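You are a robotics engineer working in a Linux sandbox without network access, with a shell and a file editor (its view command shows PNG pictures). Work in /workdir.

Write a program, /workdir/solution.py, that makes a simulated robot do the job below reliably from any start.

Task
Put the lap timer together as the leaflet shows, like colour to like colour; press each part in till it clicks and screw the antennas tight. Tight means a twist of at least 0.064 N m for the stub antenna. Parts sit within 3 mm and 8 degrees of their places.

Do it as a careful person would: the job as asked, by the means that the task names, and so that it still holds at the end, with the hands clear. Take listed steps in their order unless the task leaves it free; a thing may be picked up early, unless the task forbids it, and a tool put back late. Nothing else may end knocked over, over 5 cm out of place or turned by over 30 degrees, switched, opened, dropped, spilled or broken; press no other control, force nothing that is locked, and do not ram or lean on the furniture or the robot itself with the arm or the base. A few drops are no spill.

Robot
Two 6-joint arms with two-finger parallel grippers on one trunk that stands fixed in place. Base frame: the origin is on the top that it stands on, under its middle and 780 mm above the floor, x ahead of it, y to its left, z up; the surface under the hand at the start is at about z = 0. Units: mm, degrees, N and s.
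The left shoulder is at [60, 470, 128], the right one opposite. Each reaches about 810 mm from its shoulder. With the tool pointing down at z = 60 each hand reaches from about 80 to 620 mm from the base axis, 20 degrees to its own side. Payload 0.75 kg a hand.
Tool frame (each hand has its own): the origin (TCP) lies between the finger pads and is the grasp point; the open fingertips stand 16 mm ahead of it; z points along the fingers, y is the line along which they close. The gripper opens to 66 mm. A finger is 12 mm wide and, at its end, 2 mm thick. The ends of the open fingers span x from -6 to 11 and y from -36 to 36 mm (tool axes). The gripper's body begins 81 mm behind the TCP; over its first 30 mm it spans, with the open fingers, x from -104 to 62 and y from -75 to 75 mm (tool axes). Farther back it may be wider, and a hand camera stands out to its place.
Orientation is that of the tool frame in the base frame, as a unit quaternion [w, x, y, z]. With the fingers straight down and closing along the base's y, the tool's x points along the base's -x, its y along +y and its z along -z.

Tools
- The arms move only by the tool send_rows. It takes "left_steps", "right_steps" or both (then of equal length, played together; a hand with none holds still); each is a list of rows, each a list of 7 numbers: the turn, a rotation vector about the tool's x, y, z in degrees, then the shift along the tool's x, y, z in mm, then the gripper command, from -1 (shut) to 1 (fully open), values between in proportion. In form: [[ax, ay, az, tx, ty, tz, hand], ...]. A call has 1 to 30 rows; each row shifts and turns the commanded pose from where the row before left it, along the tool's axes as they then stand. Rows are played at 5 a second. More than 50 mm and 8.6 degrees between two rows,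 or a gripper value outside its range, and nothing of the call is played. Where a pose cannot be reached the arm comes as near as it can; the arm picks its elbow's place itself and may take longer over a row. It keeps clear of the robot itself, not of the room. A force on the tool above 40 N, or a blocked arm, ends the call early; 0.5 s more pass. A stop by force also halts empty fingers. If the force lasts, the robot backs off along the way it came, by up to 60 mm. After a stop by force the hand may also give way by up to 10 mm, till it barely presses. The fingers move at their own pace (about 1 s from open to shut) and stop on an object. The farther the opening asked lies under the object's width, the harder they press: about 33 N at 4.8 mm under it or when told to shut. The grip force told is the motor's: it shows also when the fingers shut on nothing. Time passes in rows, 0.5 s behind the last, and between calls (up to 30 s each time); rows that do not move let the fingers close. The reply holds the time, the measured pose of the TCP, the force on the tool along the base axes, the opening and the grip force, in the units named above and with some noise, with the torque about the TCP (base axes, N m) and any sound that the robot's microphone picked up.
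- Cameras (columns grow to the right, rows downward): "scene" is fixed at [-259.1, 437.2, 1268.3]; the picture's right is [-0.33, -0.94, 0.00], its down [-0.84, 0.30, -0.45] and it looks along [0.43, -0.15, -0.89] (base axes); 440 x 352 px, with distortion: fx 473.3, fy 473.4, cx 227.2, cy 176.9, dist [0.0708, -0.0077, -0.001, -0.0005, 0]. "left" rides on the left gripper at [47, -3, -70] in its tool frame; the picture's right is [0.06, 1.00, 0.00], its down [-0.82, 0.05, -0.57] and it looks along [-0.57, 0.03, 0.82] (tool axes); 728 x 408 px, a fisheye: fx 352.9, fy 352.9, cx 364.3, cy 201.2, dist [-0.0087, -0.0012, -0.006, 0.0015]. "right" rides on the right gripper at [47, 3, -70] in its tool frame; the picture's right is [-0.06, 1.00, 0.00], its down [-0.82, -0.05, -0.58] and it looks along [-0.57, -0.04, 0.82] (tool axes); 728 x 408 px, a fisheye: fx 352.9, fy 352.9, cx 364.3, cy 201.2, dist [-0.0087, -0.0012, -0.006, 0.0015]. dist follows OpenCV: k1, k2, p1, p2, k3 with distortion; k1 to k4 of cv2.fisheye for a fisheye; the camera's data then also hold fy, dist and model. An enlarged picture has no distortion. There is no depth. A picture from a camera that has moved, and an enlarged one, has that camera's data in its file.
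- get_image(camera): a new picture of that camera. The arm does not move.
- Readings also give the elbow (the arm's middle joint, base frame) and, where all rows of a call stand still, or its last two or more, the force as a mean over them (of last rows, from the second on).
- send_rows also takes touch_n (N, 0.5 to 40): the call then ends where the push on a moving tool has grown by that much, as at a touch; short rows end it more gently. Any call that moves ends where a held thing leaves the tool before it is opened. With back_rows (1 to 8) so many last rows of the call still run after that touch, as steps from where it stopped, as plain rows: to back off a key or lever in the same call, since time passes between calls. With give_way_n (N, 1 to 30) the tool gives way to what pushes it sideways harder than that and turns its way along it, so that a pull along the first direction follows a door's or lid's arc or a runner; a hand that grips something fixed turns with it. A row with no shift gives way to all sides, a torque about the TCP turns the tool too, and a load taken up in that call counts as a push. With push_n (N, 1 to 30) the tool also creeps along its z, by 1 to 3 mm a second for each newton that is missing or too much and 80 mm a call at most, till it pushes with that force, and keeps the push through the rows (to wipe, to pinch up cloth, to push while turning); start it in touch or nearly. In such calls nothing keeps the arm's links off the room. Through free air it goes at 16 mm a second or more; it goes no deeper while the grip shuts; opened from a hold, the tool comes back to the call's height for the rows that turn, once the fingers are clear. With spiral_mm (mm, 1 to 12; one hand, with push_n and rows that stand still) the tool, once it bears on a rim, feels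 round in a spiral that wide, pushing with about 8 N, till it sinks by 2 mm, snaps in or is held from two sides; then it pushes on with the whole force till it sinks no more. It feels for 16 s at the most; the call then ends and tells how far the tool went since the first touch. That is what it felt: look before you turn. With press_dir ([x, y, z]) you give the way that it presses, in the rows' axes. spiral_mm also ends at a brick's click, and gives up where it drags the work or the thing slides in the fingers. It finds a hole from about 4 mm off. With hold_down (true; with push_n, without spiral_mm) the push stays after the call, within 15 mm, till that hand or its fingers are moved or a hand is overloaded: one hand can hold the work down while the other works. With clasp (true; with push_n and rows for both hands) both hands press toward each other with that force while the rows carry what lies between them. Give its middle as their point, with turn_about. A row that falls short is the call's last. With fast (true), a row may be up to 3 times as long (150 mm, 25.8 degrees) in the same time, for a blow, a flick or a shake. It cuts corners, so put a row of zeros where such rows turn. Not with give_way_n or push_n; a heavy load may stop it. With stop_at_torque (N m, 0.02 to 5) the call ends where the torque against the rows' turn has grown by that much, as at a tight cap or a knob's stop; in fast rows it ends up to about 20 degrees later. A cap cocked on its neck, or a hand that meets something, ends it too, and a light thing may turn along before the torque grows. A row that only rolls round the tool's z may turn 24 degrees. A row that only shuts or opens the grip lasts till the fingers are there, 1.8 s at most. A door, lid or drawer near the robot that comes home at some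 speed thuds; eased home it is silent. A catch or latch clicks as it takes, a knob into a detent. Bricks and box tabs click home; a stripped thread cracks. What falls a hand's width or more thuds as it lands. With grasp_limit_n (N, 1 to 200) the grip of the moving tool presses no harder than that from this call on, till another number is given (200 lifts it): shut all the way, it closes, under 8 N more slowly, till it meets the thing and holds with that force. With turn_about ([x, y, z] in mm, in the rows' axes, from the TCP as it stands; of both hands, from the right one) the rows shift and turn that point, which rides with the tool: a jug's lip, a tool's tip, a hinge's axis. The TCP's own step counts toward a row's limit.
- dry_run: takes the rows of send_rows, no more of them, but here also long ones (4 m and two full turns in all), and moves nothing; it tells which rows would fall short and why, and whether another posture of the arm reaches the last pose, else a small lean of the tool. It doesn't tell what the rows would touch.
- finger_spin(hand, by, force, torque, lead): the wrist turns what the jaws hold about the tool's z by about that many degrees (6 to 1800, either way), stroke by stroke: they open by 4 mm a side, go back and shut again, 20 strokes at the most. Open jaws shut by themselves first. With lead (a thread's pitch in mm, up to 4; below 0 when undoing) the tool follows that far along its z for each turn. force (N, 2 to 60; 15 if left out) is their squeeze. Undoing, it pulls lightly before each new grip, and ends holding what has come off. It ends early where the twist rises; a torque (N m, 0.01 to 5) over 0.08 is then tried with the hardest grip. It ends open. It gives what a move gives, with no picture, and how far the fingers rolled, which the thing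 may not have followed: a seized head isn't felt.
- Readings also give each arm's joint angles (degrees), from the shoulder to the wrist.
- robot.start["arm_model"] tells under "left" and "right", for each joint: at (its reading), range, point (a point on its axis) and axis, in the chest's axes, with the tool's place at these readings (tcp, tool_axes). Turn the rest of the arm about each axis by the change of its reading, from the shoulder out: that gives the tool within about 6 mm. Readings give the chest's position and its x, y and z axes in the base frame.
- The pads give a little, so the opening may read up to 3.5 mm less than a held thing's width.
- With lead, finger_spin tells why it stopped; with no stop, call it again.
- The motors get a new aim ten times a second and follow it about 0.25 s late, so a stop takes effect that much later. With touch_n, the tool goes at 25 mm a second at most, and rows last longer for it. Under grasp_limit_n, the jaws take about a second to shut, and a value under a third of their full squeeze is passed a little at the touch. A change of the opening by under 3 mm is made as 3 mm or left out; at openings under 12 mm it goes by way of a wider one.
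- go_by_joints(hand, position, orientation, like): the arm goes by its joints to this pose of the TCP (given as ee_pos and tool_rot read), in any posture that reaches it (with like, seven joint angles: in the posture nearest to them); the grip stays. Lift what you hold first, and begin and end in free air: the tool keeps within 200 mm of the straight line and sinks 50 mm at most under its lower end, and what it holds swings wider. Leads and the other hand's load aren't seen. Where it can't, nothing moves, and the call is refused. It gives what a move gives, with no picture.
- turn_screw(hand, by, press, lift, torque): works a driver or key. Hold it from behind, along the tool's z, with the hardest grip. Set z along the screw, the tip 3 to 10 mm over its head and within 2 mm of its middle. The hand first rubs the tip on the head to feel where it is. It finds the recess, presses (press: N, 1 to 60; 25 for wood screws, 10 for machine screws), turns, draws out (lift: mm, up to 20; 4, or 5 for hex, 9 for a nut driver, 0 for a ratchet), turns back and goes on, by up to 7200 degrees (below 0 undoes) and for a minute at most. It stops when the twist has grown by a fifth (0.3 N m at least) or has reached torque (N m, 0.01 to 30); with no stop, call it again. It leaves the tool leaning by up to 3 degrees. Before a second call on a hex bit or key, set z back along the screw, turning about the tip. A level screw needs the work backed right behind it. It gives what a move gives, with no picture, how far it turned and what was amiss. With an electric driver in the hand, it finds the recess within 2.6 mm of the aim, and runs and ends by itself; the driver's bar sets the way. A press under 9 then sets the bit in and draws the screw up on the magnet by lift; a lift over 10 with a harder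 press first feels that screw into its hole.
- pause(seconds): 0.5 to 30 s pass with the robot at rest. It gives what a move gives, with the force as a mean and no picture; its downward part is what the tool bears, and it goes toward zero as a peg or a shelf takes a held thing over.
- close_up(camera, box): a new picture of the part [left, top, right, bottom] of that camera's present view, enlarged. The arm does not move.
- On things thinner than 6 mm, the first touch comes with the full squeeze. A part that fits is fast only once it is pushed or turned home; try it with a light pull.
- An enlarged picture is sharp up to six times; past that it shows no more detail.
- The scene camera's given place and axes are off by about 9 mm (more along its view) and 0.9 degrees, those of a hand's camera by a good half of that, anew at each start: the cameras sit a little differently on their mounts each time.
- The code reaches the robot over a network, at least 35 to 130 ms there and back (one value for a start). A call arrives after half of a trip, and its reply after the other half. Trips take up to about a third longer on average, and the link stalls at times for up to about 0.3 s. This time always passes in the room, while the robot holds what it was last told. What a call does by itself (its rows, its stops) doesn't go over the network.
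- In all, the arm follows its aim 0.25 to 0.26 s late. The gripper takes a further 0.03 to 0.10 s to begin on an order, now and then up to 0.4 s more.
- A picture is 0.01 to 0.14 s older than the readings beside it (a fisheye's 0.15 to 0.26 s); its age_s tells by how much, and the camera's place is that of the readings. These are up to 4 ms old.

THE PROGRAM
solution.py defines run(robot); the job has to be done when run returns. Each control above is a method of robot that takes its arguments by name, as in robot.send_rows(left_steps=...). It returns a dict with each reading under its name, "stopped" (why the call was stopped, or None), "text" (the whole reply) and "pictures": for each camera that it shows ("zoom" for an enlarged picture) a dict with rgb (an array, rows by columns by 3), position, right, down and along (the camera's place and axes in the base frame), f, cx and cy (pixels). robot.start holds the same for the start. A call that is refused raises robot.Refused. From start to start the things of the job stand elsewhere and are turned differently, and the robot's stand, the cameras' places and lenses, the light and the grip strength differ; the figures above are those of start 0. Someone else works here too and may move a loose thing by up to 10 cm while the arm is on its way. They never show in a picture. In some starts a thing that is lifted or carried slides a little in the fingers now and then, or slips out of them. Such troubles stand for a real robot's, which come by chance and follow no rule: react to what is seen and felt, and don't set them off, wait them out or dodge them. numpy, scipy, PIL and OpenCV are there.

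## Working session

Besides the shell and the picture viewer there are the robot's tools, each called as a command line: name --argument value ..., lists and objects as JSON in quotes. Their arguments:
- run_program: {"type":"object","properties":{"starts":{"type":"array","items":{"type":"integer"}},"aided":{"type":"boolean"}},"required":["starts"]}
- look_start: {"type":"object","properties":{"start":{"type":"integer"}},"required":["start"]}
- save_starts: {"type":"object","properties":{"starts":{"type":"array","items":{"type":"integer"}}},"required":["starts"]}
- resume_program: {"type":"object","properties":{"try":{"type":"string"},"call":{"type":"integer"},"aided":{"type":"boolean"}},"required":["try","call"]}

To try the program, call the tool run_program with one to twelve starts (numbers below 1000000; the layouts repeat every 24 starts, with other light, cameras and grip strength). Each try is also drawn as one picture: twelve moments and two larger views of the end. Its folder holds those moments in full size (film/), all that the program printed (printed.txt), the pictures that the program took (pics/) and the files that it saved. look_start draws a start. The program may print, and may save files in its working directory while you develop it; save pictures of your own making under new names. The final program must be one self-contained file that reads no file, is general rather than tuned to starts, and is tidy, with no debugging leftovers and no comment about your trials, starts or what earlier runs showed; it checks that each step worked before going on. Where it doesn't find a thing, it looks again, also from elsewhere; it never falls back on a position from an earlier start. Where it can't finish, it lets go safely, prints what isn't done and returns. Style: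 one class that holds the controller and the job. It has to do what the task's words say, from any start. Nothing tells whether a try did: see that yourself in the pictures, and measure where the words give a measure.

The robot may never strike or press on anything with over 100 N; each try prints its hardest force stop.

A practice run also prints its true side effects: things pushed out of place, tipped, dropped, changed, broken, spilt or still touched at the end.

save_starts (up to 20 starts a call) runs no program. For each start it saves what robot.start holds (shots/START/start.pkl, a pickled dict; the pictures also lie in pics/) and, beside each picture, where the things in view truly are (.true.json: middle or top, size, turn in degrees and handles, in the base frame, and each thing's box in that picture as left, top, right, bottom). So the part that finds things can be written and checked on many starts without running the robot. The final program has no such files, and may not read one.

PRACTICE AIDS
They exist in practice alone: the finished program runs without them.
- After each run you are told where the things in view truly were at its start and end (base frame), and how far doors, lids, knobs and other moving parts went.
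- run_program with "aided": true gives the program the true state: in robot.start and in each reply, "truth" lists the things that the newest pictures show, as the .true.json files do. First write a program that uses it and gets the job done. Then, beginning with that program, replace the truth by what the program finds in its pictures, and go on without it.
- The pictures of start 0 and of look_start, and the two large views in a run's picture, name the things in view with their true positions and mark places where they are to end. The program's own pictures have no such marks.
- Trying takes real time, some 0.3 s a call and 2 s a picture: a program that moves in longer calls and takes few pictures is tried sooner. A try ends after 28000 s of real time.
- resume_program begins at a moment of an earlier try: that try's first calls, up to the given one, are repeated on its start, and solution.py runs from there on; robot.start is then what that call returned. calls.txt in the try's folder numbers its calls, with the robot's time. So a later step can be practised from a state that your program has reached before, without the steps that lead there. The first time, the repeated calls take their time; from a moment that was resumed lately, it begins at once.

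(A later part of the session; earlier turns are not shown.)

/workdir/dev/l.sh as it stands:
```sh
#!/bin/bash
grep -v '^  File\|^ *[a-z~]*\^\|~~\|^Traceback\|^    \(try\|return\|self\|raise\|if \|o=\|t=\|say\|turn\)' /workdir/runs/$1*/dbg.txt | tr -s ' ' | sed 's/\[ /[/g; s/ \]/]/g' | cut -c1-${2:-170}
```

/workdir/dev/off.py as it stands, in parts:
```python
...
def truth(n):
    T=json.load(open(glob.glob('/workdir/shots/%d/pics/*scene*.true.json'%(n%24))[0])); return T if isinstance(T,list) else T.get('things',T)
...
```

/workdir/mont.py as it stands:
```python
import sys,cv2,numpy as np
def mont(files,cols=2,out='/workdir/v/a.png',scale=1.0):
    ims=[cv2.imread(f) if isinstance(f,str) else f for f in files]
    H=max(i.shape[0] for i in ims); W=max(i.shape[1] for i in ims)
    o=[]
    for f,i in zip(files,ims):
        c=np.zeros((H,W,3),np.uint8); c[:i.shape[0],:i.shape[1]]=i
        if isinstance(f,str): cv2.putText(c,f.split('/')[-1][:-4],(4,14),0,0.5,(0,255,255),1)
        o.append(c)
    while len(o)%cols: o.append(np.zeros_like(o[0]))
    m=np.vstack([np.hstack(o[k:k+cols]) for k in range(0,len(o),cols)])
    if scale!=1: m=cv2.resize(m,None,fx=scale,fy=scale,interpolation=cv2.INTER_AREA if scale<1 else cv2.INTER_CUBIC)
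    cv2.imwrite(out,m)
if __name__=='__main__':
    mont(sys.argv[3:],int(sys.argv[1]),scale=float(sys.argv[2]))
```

```bash
cd /workdir/dev && ./l.sh 036_start37 190 | awk '/===== cell/{f=1} f' | head -150
```

```text
===== cell #246 p65
 grip cost 11 tool [282.7 112. 34.4 -0.5 -0.6 -92.1] open 40 0.2s
 travelled 6s #248 t 338.2 tool [284.7 112.5 128.4 -0.1 -2.2 -91.4] F [-3.48, 5.77, -1.71] T [-0.16, -0.1, 0.0] w 40.3 elb 360.0
 p65 base 0.56 183 [292.1 298.5 -1.7] lean [-1.3 -0.9] rise 2.2 multi 0.56 
 p65 rack 0.67 504 [288.5 78.3 -0.8] lean [-1.4 -1.] rise 1.6 
 p66 seek cell 0.89 [288.2 111.7 21.4 -1.6 1.7 179.] 0s
 grip cost 20 tool [288. 111. 32.4 -0. -1.7 -90.9] open 40 0.1s
 travelled 2s #251 t 340.6 tool [288.8 114.3 117.6 -0.1 -1.5 -90.9] F [0.2, -0.7, 2.86] T [0.09, 0.12, 0.02] w 40.3 elb 356.0
 p67 sight 0.87/377 [288. 113. 22.6 -1.7 -0.3 179.]
 p68 sight 0.86/470 [288. 113.3 22.6 -1.7 -0.4 179.]
 p69 sight 0.82/552 0.55/576 [288.1 113.8 22.5 -1.7 0.5 179.]
 p70 sight 0.82/552 0.55/533 [287.9 113.6 22.6 -1.7 0.2 179.]
 p71 sight 0.82/555 0.55/582 [288.1 113.7 22.7 -1.7 0.6 179.]
 grip #270 t 360.7 tool [287.7 111.6 34. 0.9 -0.5 -91.3] F [-3.34, 5.57, 0.08] T [-0.11, -0.17, -0.03] w 17.0 elb 325.9
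 travelled 12s #274 t 371.1 tool [243.2 341.3 78.5 0.3 1.1 88.5] F [0.35, -0.84, 2.28] T [0.07, 0.22, 0.03] w 17.0 elb 487.9
 p72 base 0.75 316 [285.9 299.6 -1.4] lean [-1.3 -0.1] rise 0.8 
 held 0.72 0.72/13 [-2.7 0.1 -11. 0.1 -0.1 -89.8] miss [7.3 0.9 30.3]
 p73 base 0.69 323 [286.4 299.4 -1.5] lean [-1.3 -0.1] rise 0.8 
 held 0.71 0.78/13 [-2.6 0. -11.1 0.2 -0.2 -89.9] miss [0.4 1.2 14.9]
 p74 base 0.71 335 [286.2 299.2 -1.5] lean [-1.4 -0.2] rise 0.9 
 held 0.71 0.76/13 [-2.7 0. -11. 0.1 -0.1 -89.9] miss [-0.9 0.7 7.]
 peck from [-0.3 -2.6 4.] #282
 p75 base 0.64 254 [286.6 299.6 -1.5] lean [-1.1 -0.1] rise 0.8 
 held 0.79 0.79/5 [-2.7 0. -11. 0. -0. -89.9] miss [0.4 -0.4 -5.3]
 before #286 t 386.8 tool [236.6 342.3 43.2 -0.3 0.1 88.1] F [-4.4, -0.6, 0.4] T [-0.15, -0.09, 0.05] w 17.0 elb 478.0
 ! call 287 ['heard: snap', "stopped in row 19: touch"]
 pushed #288 t 393.3 tool [236.6 340.2 30.9 -1.4 -0.2 87.9] F [-2.47, 1.34, 4.17] T [-0.15, -0.14, 0.0] w 17.0 elb 473.1
 p76 base 0.69 345 [286. 299.3 -1.5] lean [-1.4 0.2] rise 1.3 
 seat 0.97 363 [-51.2 38.6 25.3 -1.1 -0. -0.1] off 1.8
===== cell #292 p77
 grip cost 955 tool [401.1 60.2 19. 6.2 -6.1 -88.6] open 27 4.5s
 travelled 15s #295 t 410.6 tool [390.6 58.6 103.1 6.3 -7.2 -88.6] F [0.39, -0.16, 2.41] T [0.12, 0.13, 0.03] w 26.9 elb 294.9
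 p77 base 1.00 0 [286. 299.3 -1.5] lean [-1.4 -1.] rise 1.6 
 p77 rack 0.69 329 [290.7 79.1 -0.2] lean [-1. -0.6] rise 2.8 
 p78 seek cell 0.90 [401.4 63. 7.5 1.7 0. 1.3] 0s
 grip cost 1015 tool [399.5 63.6 20.4 -4.9 -7.7 91.] open 27 4.3s
 travelled 11s #300 t 422.3 tool [390.1 58.9 111.5 -5.9 -7.4 91.5] F [-0.15, -0.2, 2.52] T [0.14, 0.13, 0.01] w 26.9 elb 292.7
 p79 sight 0.77/334 0.70/342 [402.7 67.4 6.5 3.8 0.1 1.6]
 ! call 303 ['stopped in row 7: the force on the tool passed its limit at 40 N (the readings are from after the stop)']
TROUBLE the arm met something on its way
===== cell #304 p80
 grip cost 831 tool [401. 65.5 19.3 9.3 -3.1 -88.5] open 27 2.7s
 travelled 13s #307 t 438.5 tool [390.2 59.7 97.1 9.7 -2.7 -88.5] F [-0.78, 0.88, 1.68] T [-0.03, 0.08, 0.03] w 26.9 elb 282.9
 p80 base 1.00 0 [286. 299.3 -1.5] lean [-1. -0.6] rise 2.8 
 p80 rack 0.65 334 [290.2 79.5 -0.3] lean [-0.8 -0.6] rise 2.9 
 p81 seek cell 0.88 [401. 63.6 8.4 2.3 0.5 1.5] 0s
 grip cost 975 tool [399.3 62.1 21.2 7.8 -4. -88.5] open 27 5.6s
 travelled 7s #312 t 446.4 tool [389.4 58.3 106.5 7.5 -4.4 -88.5] F [6.07, -9.02, 0.52] T [0.2, 0.04, 0.03] w 26.9 elb 289.0
 p82 sight 0.92/360 [401.1 63.4 7.7 2.2 0.5 1.5]
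 p83 sight 0.95/444 [401. 63.3 8.4 1.2 0.4 1.2]
 ! call 327 ['stopped in row 4: the force on the tool passed its limit at 40 N (the readings are from after the stop)']
TROUBLE the arm met something on its way
===== cell #328 p84
 grip cost 1078 tool [399.2 64. 21.3 -4.9 -7. 91.] open 27 3.2s
 travelled 14s #331 t 477.4 tool [389.5 62. 113.8 -5.5 -6.8 91.3] F [0.44, -0.67, 2.61] T [0.14, 0.18, 0.03] w 26.9 elb 296.0
 p84 base 0.61 136 [289.7 300.9 -0.9] lean [-0.8 -0.6] rise 2.3 
 p84 rack 0.59 460 [290.7 80.3 0.4] lean [-0.6 -0.4] rise 2.3 multi 0.59 
 p85 seek cell 0.83 [402.5 67.3 4.9 4.8 0.5 1.8] 0s
 grip cost 834 tool [400.8 65.1 17.7 9.7 -2. -88.3] open 27 3.6s
 travelled 15s #336 t 490.0 tool [391.7 57.4 103.7 9.9 -2.1 -88.7] F [0.05, -0.57, 2.34] T [0.1, 0.21, 0.03] w 26.9 elb 281.1
 p86 sight 0.93/365 [401.4 63.5 7.9 1.5 0.5 1.3]
 p87 sight 0.95/458 [400.8 63.4 8.2 1. 0.5 1.1]
 ! call 346 ['stopped in row 4: the force on the tool passed its limit at 43 N (the readings are from after the stop)']
TROUBLE the arm met something on its way
===== cell #347 p88
 grip cost 1127 tool [399.1 64.1 21.1 -5. -6.8 90.9] open 27 2.8s
 travelled 11s #350 t 514.2 tool [389.7 62.7 111.6 -5.7 -7.3 91.2] F [2.8, -3.97, 1.86] T [0.13, 0.15, 0.03] w 26.9 elb 297.0
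 p88 base 0.58 127 [289.9 302. -1.3] lean [-0.7 -0.6] rise 2.2 multi 0.58 
 p88 rack 0.56 442 [291. 80. 0.4] lean [-0.6 -0.4] rise 2.1 multi 0.56 
 p89 seek cell 0.83 [402.5 67.5 4.9 5. 0.4 1.8] 0s
 grip cost 978 tool [400.8 65.3 17.6 9.9 -1.9 -88.3] open 27 3.7s
 travelled 10s #355 t 527.4 tool [390. 57.8 100.9 9.7 -2.4 -88.7] F [0.62, -0.78, 2.05] T [0.11, 0.21, 0.03] w 26.9 elb 281.9
 p90 sight 0.95/350 [401.1 63.7 8.8 1.8 0.4 1.4]
 p91 sight 0.93/403 [400.8 62.8 7.9 0.8 0.4 1.]
 ! call 367 ['stopped in row 4: the force on the tool passed its limit at 49 N (the readings are from after the stop)']
TROUBLE the arm met something on its way
===== cell #368 p92
 grip cost 1171 tool [399.1 63.6 20.8 -5.3 -6.7 90.8] open 27 3.0s
 travelled 9s #371 t 553.9 tool [388.9 61.8 111.9 -5.7 -6.9 91.] F [-0.1, -0.26, 2.44] T [0.14, 0.18, 0.04] w 26.9 elb 296.9
 p92 base 0.57 126 [289.7 302.8 -1.1] lean [-0.6 -0.5] rise 2.0 multi 0.57 
 p92 rack 0.60 451 [291.4 79.8 0.4] lean [-0.5 -0.3] rise 2.0 multi 0.60 
 p93 seek cell 0.79 [402.4 67.8 4.6 5.5 0.2 2.] 0s
 grip cost 1037 tool [400.7 67.5 17.6 -1.7 -10.6 91.4] open 27 3.4s
 travelled 6s #376 t 562.2 tool [388.1 60. 102. -1.7 -10.7 91.1] F [0.26, -0.79, 2.58] T [0.14, 0.15, 0.06] w 26.9 elb 282.1
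 p94 sight 0.82/374 0.63/384 [402.2 67.6 6.9 3.4 0.2 1.4]
 p95 sight 0.88/434 [402.2 66.8 7.6 2.7 0.2 1.3]
 ! call 389 ['stopped in row 4: the force on the tool passed its limit at 40 N (the readings are from after the stop)']
TROUBLE the arm met something on its way
===== cell #390 p96
 grip cost 1104 tool [400.4 67.2 20.5 -4. -8.3 90.9] open 27 5.0s
 travelled 6s #393 t 587.1 tool [389.8 62.5 109.3 -4.2 -8.2 91.2] F [0.15, -0.14, 2.53] T [0.22, 0.03, 0.02] w 26.9 elb 293.3
 p96 base 0.59 128 [289.8 303.2 -1.3] lean [-0.6 -0.4] rise 1.9 multi 0.59 
 p96 rack 0.60 457 [292. 79.3 0.4] lean [-0.5 -0.3] rise 1.9 multi 0.60 
 p97 seek cell 0.79 [401.3 65.1 12. -1.8 -0.6 0.7] 0s
 grip cost 1198 tool [395.3 64.3 21.3 24.3 -26.7 -86.2] open 40 4.3s
 travelled 12s #398 t 600.4 tool [350.2 63.8 99.5 24.2 -28. -86.2] F [-0.03, -0.29, 2.65] T [0.02, 0.04, 0.05] w 40.0 elb 318.0
 p98 sight 0.86/97 [399.9 64.4 11.9 -1.4 -0.6 -0.5]
 p99 sight 0.28/139 0.29/121 None
TROUBLE the cell is not where it was
===== cell #403 p100
 travelled 5s #405 t 609.9 tool [399.8 118. 203.1 -15.8 -5.8 -35.1] F [-5.67, 5.15, -2.61] T [-0.07, -0.2, 0.03] w 65.9 elb 369.0
 p100 base 0.29 50 [289.8 303.2 -1.3] lean [-0.9 -1.] rise 1.7 multi 0.29 FAILED
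 p100 rack 0.50 411 [291.1 77. 0.2] lean [-1.2 -1.] rise 1.5 multi 0.50 
 p100 seek cell 0.70 [399.9 61.5 7.4 0.1 0. 1.3] 0s
 grip cost 1274 tool [398.1 62.4 20.3 -6.2 -6.4 91.1] open 27 5.2s
 travelled 9s #408 t 620.0 tool [386.9 63.1 104.9 -5.4 -7.7 91.2] F [-0.85, 1.02, 1.81] T [-0.02, 0.03, -0.05] w 26.9 elb 297.1
 p101 base 0.56 135 [289.6 302.7 -1.] lean [-0.6 -0.4] rise 1.7 multi 0.56 
 p101 rack 0.59 451 [292. 79.3 0.3] lean [-0.5 -0.3] rise 1.8 multi 0.59 
 p102 seek cell 0.88 [402.5 67.6 5.5 6.1 -0.3 2.1] 0s
 grip cost 1203 tool [400.6 67.2 18.3 -1.7 -11.5 91.4] open 27 4.3s
 travelled 7s #413 t 628.8 tool [389. 57.6 101.6 -1.6 -11.3 91.2] F [0.68, -0.54, 2.46] T [0.11, 0.19, 0.06] w 26.9 elb 280.0
 p103 sight 0.85/361 [402.3 67.2 7.1 3.4 -0.4 1.6]
 p104 sight 0.88/419 [401.9 66.9 7.5 2.7 -0.4 1.3]
 ! call 427 ['stopped in row 4: the force on the tool passed its limit at 40 N (the readings are from after the stop)']
TROUBLE the arm met something on its way
===== cell #428 p105
 grip cost 1292 tool [400. 67.2 20.4 -4.4 -8.8 90.9] open 27 3.7s
 travelled 7s #431 t 654.5 tool [387.8 62.5 111.3 -4.9 -8.7 90.8] F [0.41, -1.27, 2.63] T [0.16, 0.13, 0.04] w 26.9 elb 294.8
 p105 base 0.55 123 [289.8 303.5 -1.1] lean [-0.6 -0.4] rise 1.7 multi 0.55 
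 p105 rack 0.59 452 [292.3 80.4 0.7] lean [-0.5 -0.2] rise 1.7 multi 0.59 
 p106 seek cell 0.90 [401.9 67.2 7.4 1. 0. 1.] 0s
 grip cost 1308 tool [400.1 67.9 20.3 -5.4 -7.1 90.8] open 27 2.9s
 travelled 7s #436 t 662.2 tool [387.5 65.2 106.8 -5.7 -6.9 90.4] F [2.64, -2.99, 1.7] T [0.18, 0.16, 0.05] w 26.9 elb 300.0
 p107 sight 0.84/237 0.49/235 [402.1 67.3 5.3 3.5 0. 1.6]
 p108 sight 0.72/459 0.53/443 [402.1 66.8 7.4 2.7 0. 1.2]
 ! call 451 ['stopped in row 4: the force on the tool passed its limit at 40 N (the readings are from after the stop)']
TROUBLE the arm met something on its way
 travelled 5s #454 t 687.3 tool [369.2 401.2 253.6 -2.3 10.1 -0.1] F [1.82, -0.68, -3.09] T [-0.08, -0.2, 0.05] w 26.9 elb 460.1
WALL 1363 {'send_rows': 910, 'close_up': 266} cpu 120 calls 454 pics 109 t 687.3
```

```bash
cd /workdir/runs/036_start37* && ls; cat printed.txt | head -40
```

```text
calls.txt
dbg.txt
film
film.png
log.pkl
pics
printed.txt
solution.py
start.pkl
Trouble: the arm met something on its way.
Trouble: the arm met something on its way.
Trouble: the arm met something on its way.
Trouble: the arm met something on its way.
Trouble: the arm met something on its way.
Trouble: the cell is not where it was.
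Trouble: the arm met something on its way.
Trouble: the arm met something on its way.
Not fitted: cell, hood, antenna, antenna, antenna, antenna.
```

```bash
cd /workdir/dev && python3 show.py 036_start37 77 78 82 83 86 87 -raw -c 3 -s 0.6; python3 - <<'E'
from off import *
for t in truth(13): print({k:t[k] for k in t if k in('name','centre','yaw','tilt','size','foot_top_z')})
E
```

```text
(728, 728, 3)
{'name': 'red receiver card', 'centre': [211.0, 52.0, 24.0], 'size': [26.0, 9.0, 39.0], 'yaw': -89.0, 'tilt': 0, 'foot_top_z': [5.0, 44.0]}
{'name': 'yellow receiver card', 'centre': [210.0, 144.0, 24.0], 'size': [26.0, 9.0, 39.0], 'yaw': -89.0, 'tilt': 0, 'foot_top_z': [5.0, 44.0]}
{'name': 'green receiver card', 'centre': [212.0, 6.0, 24.0], 'size': [26.0, 9.0, 39.0], 'yaw': -89.0, 'tilt': 0, 'foot_top_z': [5.0, 44.0]}
{'name': 'blue receiver card', 'centre': [210.0, 98.0, 24.0], 'size': [26.0, 9.0, 39.0], 'yaw': -89.0, 'tilt': 0, 'foot_top_z': [5.0, 44.0]}
{'name': 'processor card', 'centre': [255.0, 118.0, 24.0], 'size': [58.0, 9.0, 38.0], 'yaw': -89.0, 'tilt': 0, 'foot_top_z': [5.0, 43.0]}
{'name': 'round beeper', 'centre': [150.0, -13.0, 11.0], 'size': [22.0, 22.0, 22.0], 'yaw': 143.0, 'tilt': 0, 'foot_top_z': [0.0, 22.0]}
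{'name': 'purple cell', 'centre': [401.0, 63.0, 9.0], 'size': [65.0, 18.0, 18.0], 'yaw': -88.0, 'tilt': 0, 'foot_top_z': [0.0, 18.0]}
{'name': 'purple cell', 'centre': [288.0, 111.0, 22.0], 'size': [65.0, 18.0, 18.0], 'yaw': 90.0, 'tilt': 6, 'foot_top_z': [12.0, 32.0]}
{'name': 'timer hood', 'centre': [320.0, 479.0, 32.0], 'size': [172.0, 114.0, 64.0], 'yaw': 160.0, 'tilt': 0, 'foot_top_z': [0.0, 64.0]}
{'name': 'stub antenna', 'centre': [370.0, 147.0, 39.0], 'size': [16.0, 16.0, 70.0], 'yaw': -89.0, 'tilt': 0, 'foot_top_z': [4.0, 74.0]}
{'name': 'stub antenna', 'centre': [370.0, 101.0, 39.0], 'size': [16.0, 16.0, 70.0], 'yaw': -89.0, 'tilt': 0, 'foot_top_z': [4.0, 74.0]}
{'name': 'stub antenna', 'centre': [371.0, 55.0, 39.0], 'size': [16.0, 16.0, 70.0], 'yaw': -89.0, 'tilt': 0, 'foot_top_z': [4.0, 74.0]}
{'name': 'stub antenna', 'centre': [372.0, 9.0, 39.0], 'size': [16.0, 16.0, 70.0], 'yaw': -89.0, 'tilt': 0, 'foot_top_z': [4.0, 74.0]}
{'name': 'timer parts rack', 'centre': [289.0, 76.0, 10.0], 'size': [190.0, 203.0, 19.0], 'yaw': -89.0, 'tilt': 0, 'foot_top_z': [0.0, 19.0]}
{'name': 'timer base', 'centre': [297.0, 290.0, 18.0], 'size': [172.0, 150.0, 36.0], 'yaw': -90.0, 'tilt': 0, 'foot_top_z': [0.0, 36.0]}
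{'name': 'flight battery', 'centre': [367.0, -250.0, 19.0], 'size': [36.0, 76.0, 38.0], 'yaw': -90.0, 'tilt': 0, 'foot_top_z': [0.0, 38.0]}
```

View /workdir/v/a.png

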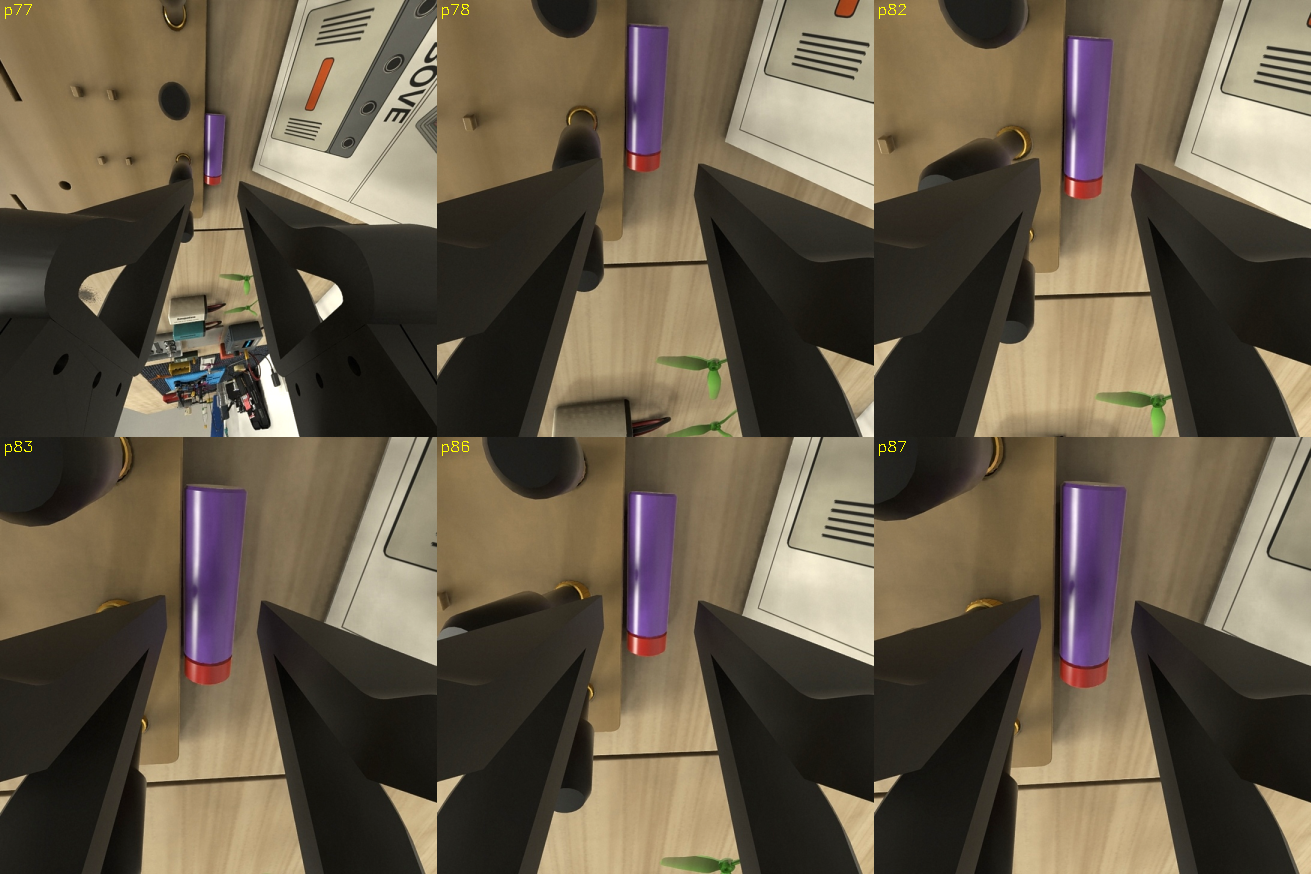

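```bash
cd /workdir/dev && cat t14.py; time python3 t14.py 2>&1 | cut -c1-220 | tail -90
```

```text
"""planner on the true layouts"""
from off import *
def world(n):
    T=truth(n); j=LapTimerJob(Fake(0,[])); g=lambda k:[t for t in T if k in t['name']]
    A=np.array([t['centre'] for t in g('antenna')])[:,:2]; d=unit(A[np.argmax(A[:,1])]-A[np.argmin(A[:,1])]); yaw=np.degrees(np.arctan2(d[1],d[0]))-90
    j.rack.pose=frame((*A.mean(0),0),(0,0,yaw))@frame((-79.5,0,0))
    j.base.pose=frame((347 if n%24 in(5,19,22) else 297,290,0))
    h=g('hood')[0]; j.hood.pose=frame((*h['centre'][:2],0),(0,0,h['yaw']-90))
    b=g('beeper')[0]; B=j.parts[5]
    B.pose=frame(b['centre'],(0,0,b['yaw']))@frame(turn=(b['tilt'],0,0))@frame((0,0,-11))
    for c,t in zip(j.parts[6:8],g('purple')):
        lean=np.degrees(np.arcsin((t['centre'][2]-9)/32.5)) if 12<t['centre'][2]<20 else 0
        c.pose=frame(t['centre'],(0,0,t['yaw']-90))@frame(turn=(lean,0,0))
        if lean and min(abs(apply(inv(j.rack.pose)@c.pose,(0,32,0))[1]),999)>abs(apply(inv(j.rack.pose)@c.pose,(0,-32,0))[1]): c.pose=frame(t['centre'],(0,0,t['yaw']-90))@frame(turn=(-lean,0,0))
    L=[t for f in glob.glob('/workdir/shots/%d/pics/*.true.json'%(n%24)) for t in (lambda T:T if isinstance(T,list) else T['things'])(json.load(open(f))) if 'leaflet' in t['name']]
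    w=wall(); w.pose=frame((350,650,0),(0,0,90)); j.room.append(w)
    if L: l=leaflet(); l.pose=frame((*L[0]['centre'][:2],0),(0,0,wrap(2*(L[0]['yaw']-90))/2))@frame((-96,0,0)); j.room.append(l)
    return j
def clear(j,part,tool,width):
    H=hand_points(round(width)); P=apply(tool,H); out=[('desk',P[:,2].min(),H[P[:,2].argmin(),2])]
    for it in j.known(part):
        d=np.maximum.reduceat(apply(inv(j.pose_of(it)),P)@it.model.planes[:,:3].T+it.model.planes[:,3],it.model.first,axis=1).min(1)
        out.append((it.name[:4],d.min(),H[d.argmin(),2]))
    return ' '.join('%s %.1f@%d'%o for o in sorted(out,key=lambda o:o[1])[:3] if o[1]<9)
if __name__=='__main__':
  print(len(hand_points(40)))
  for n in map(int,sys.argv[1:]) if sys.argv[1:] else range(24):
    j=world(n)
    for k,p in enumerate(j.parts):
        t=time.time(); g=j.choose_grip(p); dt=time.time()-t; tool=j.pose_of(p)@g.open
        if g.cost>12 or dt>3: print(n,p.name[:8],'cost %.0f'%g.cost,'DETOUR' if g.detour else '',twist(tool@DOWN).round().astype(int).tolist(),'open',g.opening,'|',clear(j,p,tool,g.opening),'%.1fs'%dt,flush=True)
        j.put(p,j.base.pose@p.seat,j.base)
810
0 beeper cost 48  [151, -3, 26, -1, 12, 6] open 42 |  0.6s
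0 cell cost 41  [345, 156, 33, -7, -11, -69] open 40 | rack 1.5@16 0.2s
0 cell cost 13  [166, 173, 20, 0, 0, -117] open 40 | desk 4.0@16 rack 4.1@8 0.1s
0 hood cost 51  [315, 564, 64, 7, 0, 0] open 66 |  0.4s
1 red card cost 18  [162, 65, 48, 0, 12, -2] open 42 | gree 6.5@1 blue 6.5@1 0.1s
1 green ca cost 19  [160, 19, 48, 0, 12, -2] open 42 |  0.1s
1 blue car cost 19  [163, 111, 48, 0, 12, -2] open 42 |  0.1s
1 beeper cost 44  [161, -27, 26, -3, 12, 32] open 42 | rack 2.2@8 0.6s
1 cell cost 32  [445, 25, 20, -4, -12, -39] open 40 | desk 2.5@16 0.1s
2 green ca cost 19  [183, 14, 48, 1, 12, -6] open 42 |  0.1s
2 beeper cost 22  [229, 27, 31, 0, 0, -36] open 42 | rack 1.0@16 0.3s
2 cell cost 29  [430, 8, 20, -8, 3, -37] open 40 | desk 1.0@16 0.1s
2 cell cost 16  [281, 24, 33, 0, 0, -96] open 40 | rack 3.0@16 ante 7.9@-44 ante 7.9@-42 0.1s
3 green ca cost 19  [197, -4, 48, 0, 12, 0] open 42 |  0.1s
3 cell cost 18  [436, 27, 20, -8, -3, 46] open 40 | desk 1.0@16 0.1s
4 green ca cost 19  [197, -4, 48, 0, 12, 0] open 42 |  0.1s
4 beeper cost 21  [99, 246, 26, -1, 12, 7] open 42 |  0.5s
4 cell cost 39  [401, 48, 22, -6, 6, -88] open 27 | desk 3.9@16 rack 7.8@8 ante 7.8@-49 0.2s
4 cell cost 36  [440, -24, 20, -11, 9, 101] open 40 | desk 3.7@16 0.1s
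5 cell cost 140  [441, 4, 21, -28, -9, -104] open 27 | desk 1.0@16 rack 2.2@16 ante 4.4@-36 2.3s
5 antenna cost 17  [399, 4, 72, -4, -12, -34] open 34 |  0.4s
6 green ca cost 19  [197, -4, 48, 0, 12, 0] open 42 |  0.1s
6 beeper cost 175 DETOUR [249, 195, 20, -14, 14, 91] open 42 | desk 4.6@16 base 5.5@1 3.0s
6 cell cost 53  [151, 70, 21, 14, 9, 67] open 27 | rack 1.9@1 desk 2.0@16 0.3s
6 hood cost 14  [242, 500, 66, 0, 0, 94] open 60 |  0.1s
7 red card cost 18  [160, 66, 48, 0, 12, -3] open 42 | blue 6.5@1 gree 6.5@1 0.1s
7 green ca cost 19  [157, 20, 48, 0, 12, -3] open 42 |  0.1s
7 blue car cost 19  [163, 112, 48, 0, 12, -3] open 42 |  0.1s
8 green ca cost 19  [197, -4, 48, 0, 12, 0] open 42 |  0.1s
8 beeper cost 22  [241, 14, 31, 0, 0, -30] open 42 | rack 1.0@16 0.3s
8 cell cost 41  [187, 180, 22, -8, 0, 5] open 27 | rack 2.0@8 desk 3.9@16 0.2s
8 cell cost 74  [154, 11, 21, -1, 16, 78] open 27 | rack 1.1@2 desk 3.6@16 0.3s
9 cell cost 205  [349, -38, 20, -37, -13, 175] open 27 | rack -0.9@16 desk 3.3@16 3.0s
10 beeper cost 20  [157, 69, 26, 4, 12, -39] open 42 |  0.4s
10 cell cost 16  [307, 27, 33, 0, 0, -96] open 40 | rack 3.0@16 ante 8.8@-42 ante 8.8@-44 0.1s
11 beeper cost 215 DETOUR [167, 61, 23, 0, 6, -5] open 31 | desk 6.8@16 2.6s
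11 cell cost 46  [452, 13, 20, -13, -7, -56] open 40 | desk -0.5@16 0.2s
12 green ca cost 19  [179, 18, 48, 1, 12, -7] open 42 |  0.1s
12 beeper cost 19  [492, 50, 26, -3, -12, -28] open 42 | desk 8.5@16 0.4s
12 cell cost 16  [288, 122, 33, 0, 0, -97] open 40 | rack 3.0@16 ante 8.0@-42 ante 8.4@-44 0.1s
12 cell cost 38  [290, -37, 29, 9, -2, -85] open 40 | rack 3.2@16 0.2s
12 hood cost 19  [244, 498, 66, 0, 0, 84] open 60 |  0.1s
13 beeper cost 49  [153, -13, 26, -1, 12, 8] open 42 |  0.7s
13 cell cost 217  [407, 67, 20, 15, 35, 92] open 27 | desk -1.9@16 rack -0.8@16 ante 8.5@16 3.0s
14 green ca cost 19  [197, -4, 48, 0, 12, 0] open 42 |  0.1s
14 beeper cost 20  [150, 83, 26, 3, 12, -26] open 42 |  0.5s
14 cell cost 23  [231, -46, 29, 3, 3, -87] open 40 | rack 4.7@16 0.2s
15 green ca cost 19  [197, -4, 48, 0, 12, 0] open 42 |  0.1s
15 cell cost 49  [150, -27, 21, -14, 9, -62] open 27 | desk 2.0@16 rack 2.9@0 0.2s
15 cell cost 31  [414, 25, 22, 0, 0, -96] open 27 | desk 6.0@16 0.1s
16 green ca cost 19  [187, 11, 48, 0, 12, 1] open 42 |  0.1s
16 beeper cost 85  [497, 70, 25, 29, 10, -138] open 42 |  0.9s
16 cell cost 16  [402, 154, 20, 7, 6, 79] open 40 | desk 1.0@16 0.1s
17 green ca cost 19  [197, -4, 48, 0, 12, 0] open 42 |  0.1s
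17 beeper cost 22  [241, 14, 31, 0, 0, -30] open 42 | rack 1.0@16 0.3s
17 cell cost 15  [270, 137, 33, 0, 0, -87] open 40 | rack 3.0@16 0.1s
17 cell cost 28  [412, 3, 19, -10, 10, 22] open 40 | desk 0.7@16 0.1s
18 red card cost 18  [169, 44, 48, 0, 12, -1] open 42 | gree 6.5@1 blue 6.5@1 0.1s
18 green ca cost 19  [168, -2, 48, 0, 12, -1] open 42 |  0.1s
18 blue car cost 19  [169, 90, 48, 0, 12, -1] open 42 |  0.1s
18 cell cost 63  [307, -55, 22, 7, -12, -7] open 27 | desk 2.4@16 rack 4.6@8 0.3s
19 beeper cost 21  [470, 44, 26, -9, -10, -84] open 42 | desk 8.5@16 0.4s
19 cell cost 14  [194, 118, 20, 0, 0, -103] open 40 | rack 3.4@8 desk 4.0@16 0.1s
19 antenna cost 17  [402, -3, 72, -3, -12, -30] open 34 |  0.4s
20 red card cost 18  [158, 67, 48, 0, 12, 1] open 42 | blue 6.5@1 gree 6.5@1 0.1s
20 yellow c cost 19  [157, 159, 48, 0, 12, 1] open 42 | blue 6.5@1 0.1s
20 green ca cost 19  [159, 21, 48, 0, 12, 1] open 42 |  0.1s
20 blue car cost 19  [158, 113, 48, 0, 12, 1] open 42 |  0.1s
20 beeper cost 69  [523, 32, 26, -6, -23, -29] open 42 | desk 7.3@16 0.6s
20 cell cost 15  [253, 138, 33, 0, 0, -89] open 40 | rack 3.0@16 ante 8.2@-42 ante 8.3@-44 0.1s
20 cell cost 16  [255, 42, 33, 0, 0, -89] open 40 | rack 3.0@16 ante 8.0@-44 ante 8.3@-42 0.1s
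21 cell cost 28  [443, 27, 20, -8, 10, 81] open 40 | desk 3.7@16 0.1s
21 cell cost 32  [158, 93, 20, -6, 6, -91] open 40 | desk 1.0@16 rack 1.1@1 0.1s
22 beeper cost 152  [559, 84, 25, 8, -35, 25] open 42 | desk 6.5@16 2.3s
22 antenna cost 17  [417, 13, 72, -3, -12, -32] open 34 |  0.5s
23 red card cost 18  [156, 48, 48, 0, 12, 4] open 42 | gree 6.5@1 blue 6.5@1 0.1s
23 yellow c cost 19  [150, 139, 48, 0, 12, 4] open 42 | blue 6.5@1 0.1s
23 green ca cost 19  [159, 2, 48, 0, 12, 4] open 42 |  0.1s
23 blue car cost 19  [153, 93, 48, 0, 12, 4] open 42 |  0.1s
23 beeper cost 23  [202, 22, 31, 0, 0, -41] open 42 | rack 1.0@16 0.3s
23 cell cost 25  [267, 22, 33, 0, 0, -36] open 40 | rack 3.0@16 ante 4.6@-36 0.1s
real	0m52.482s
user	1m11.212s
sys	0m1.262s
```

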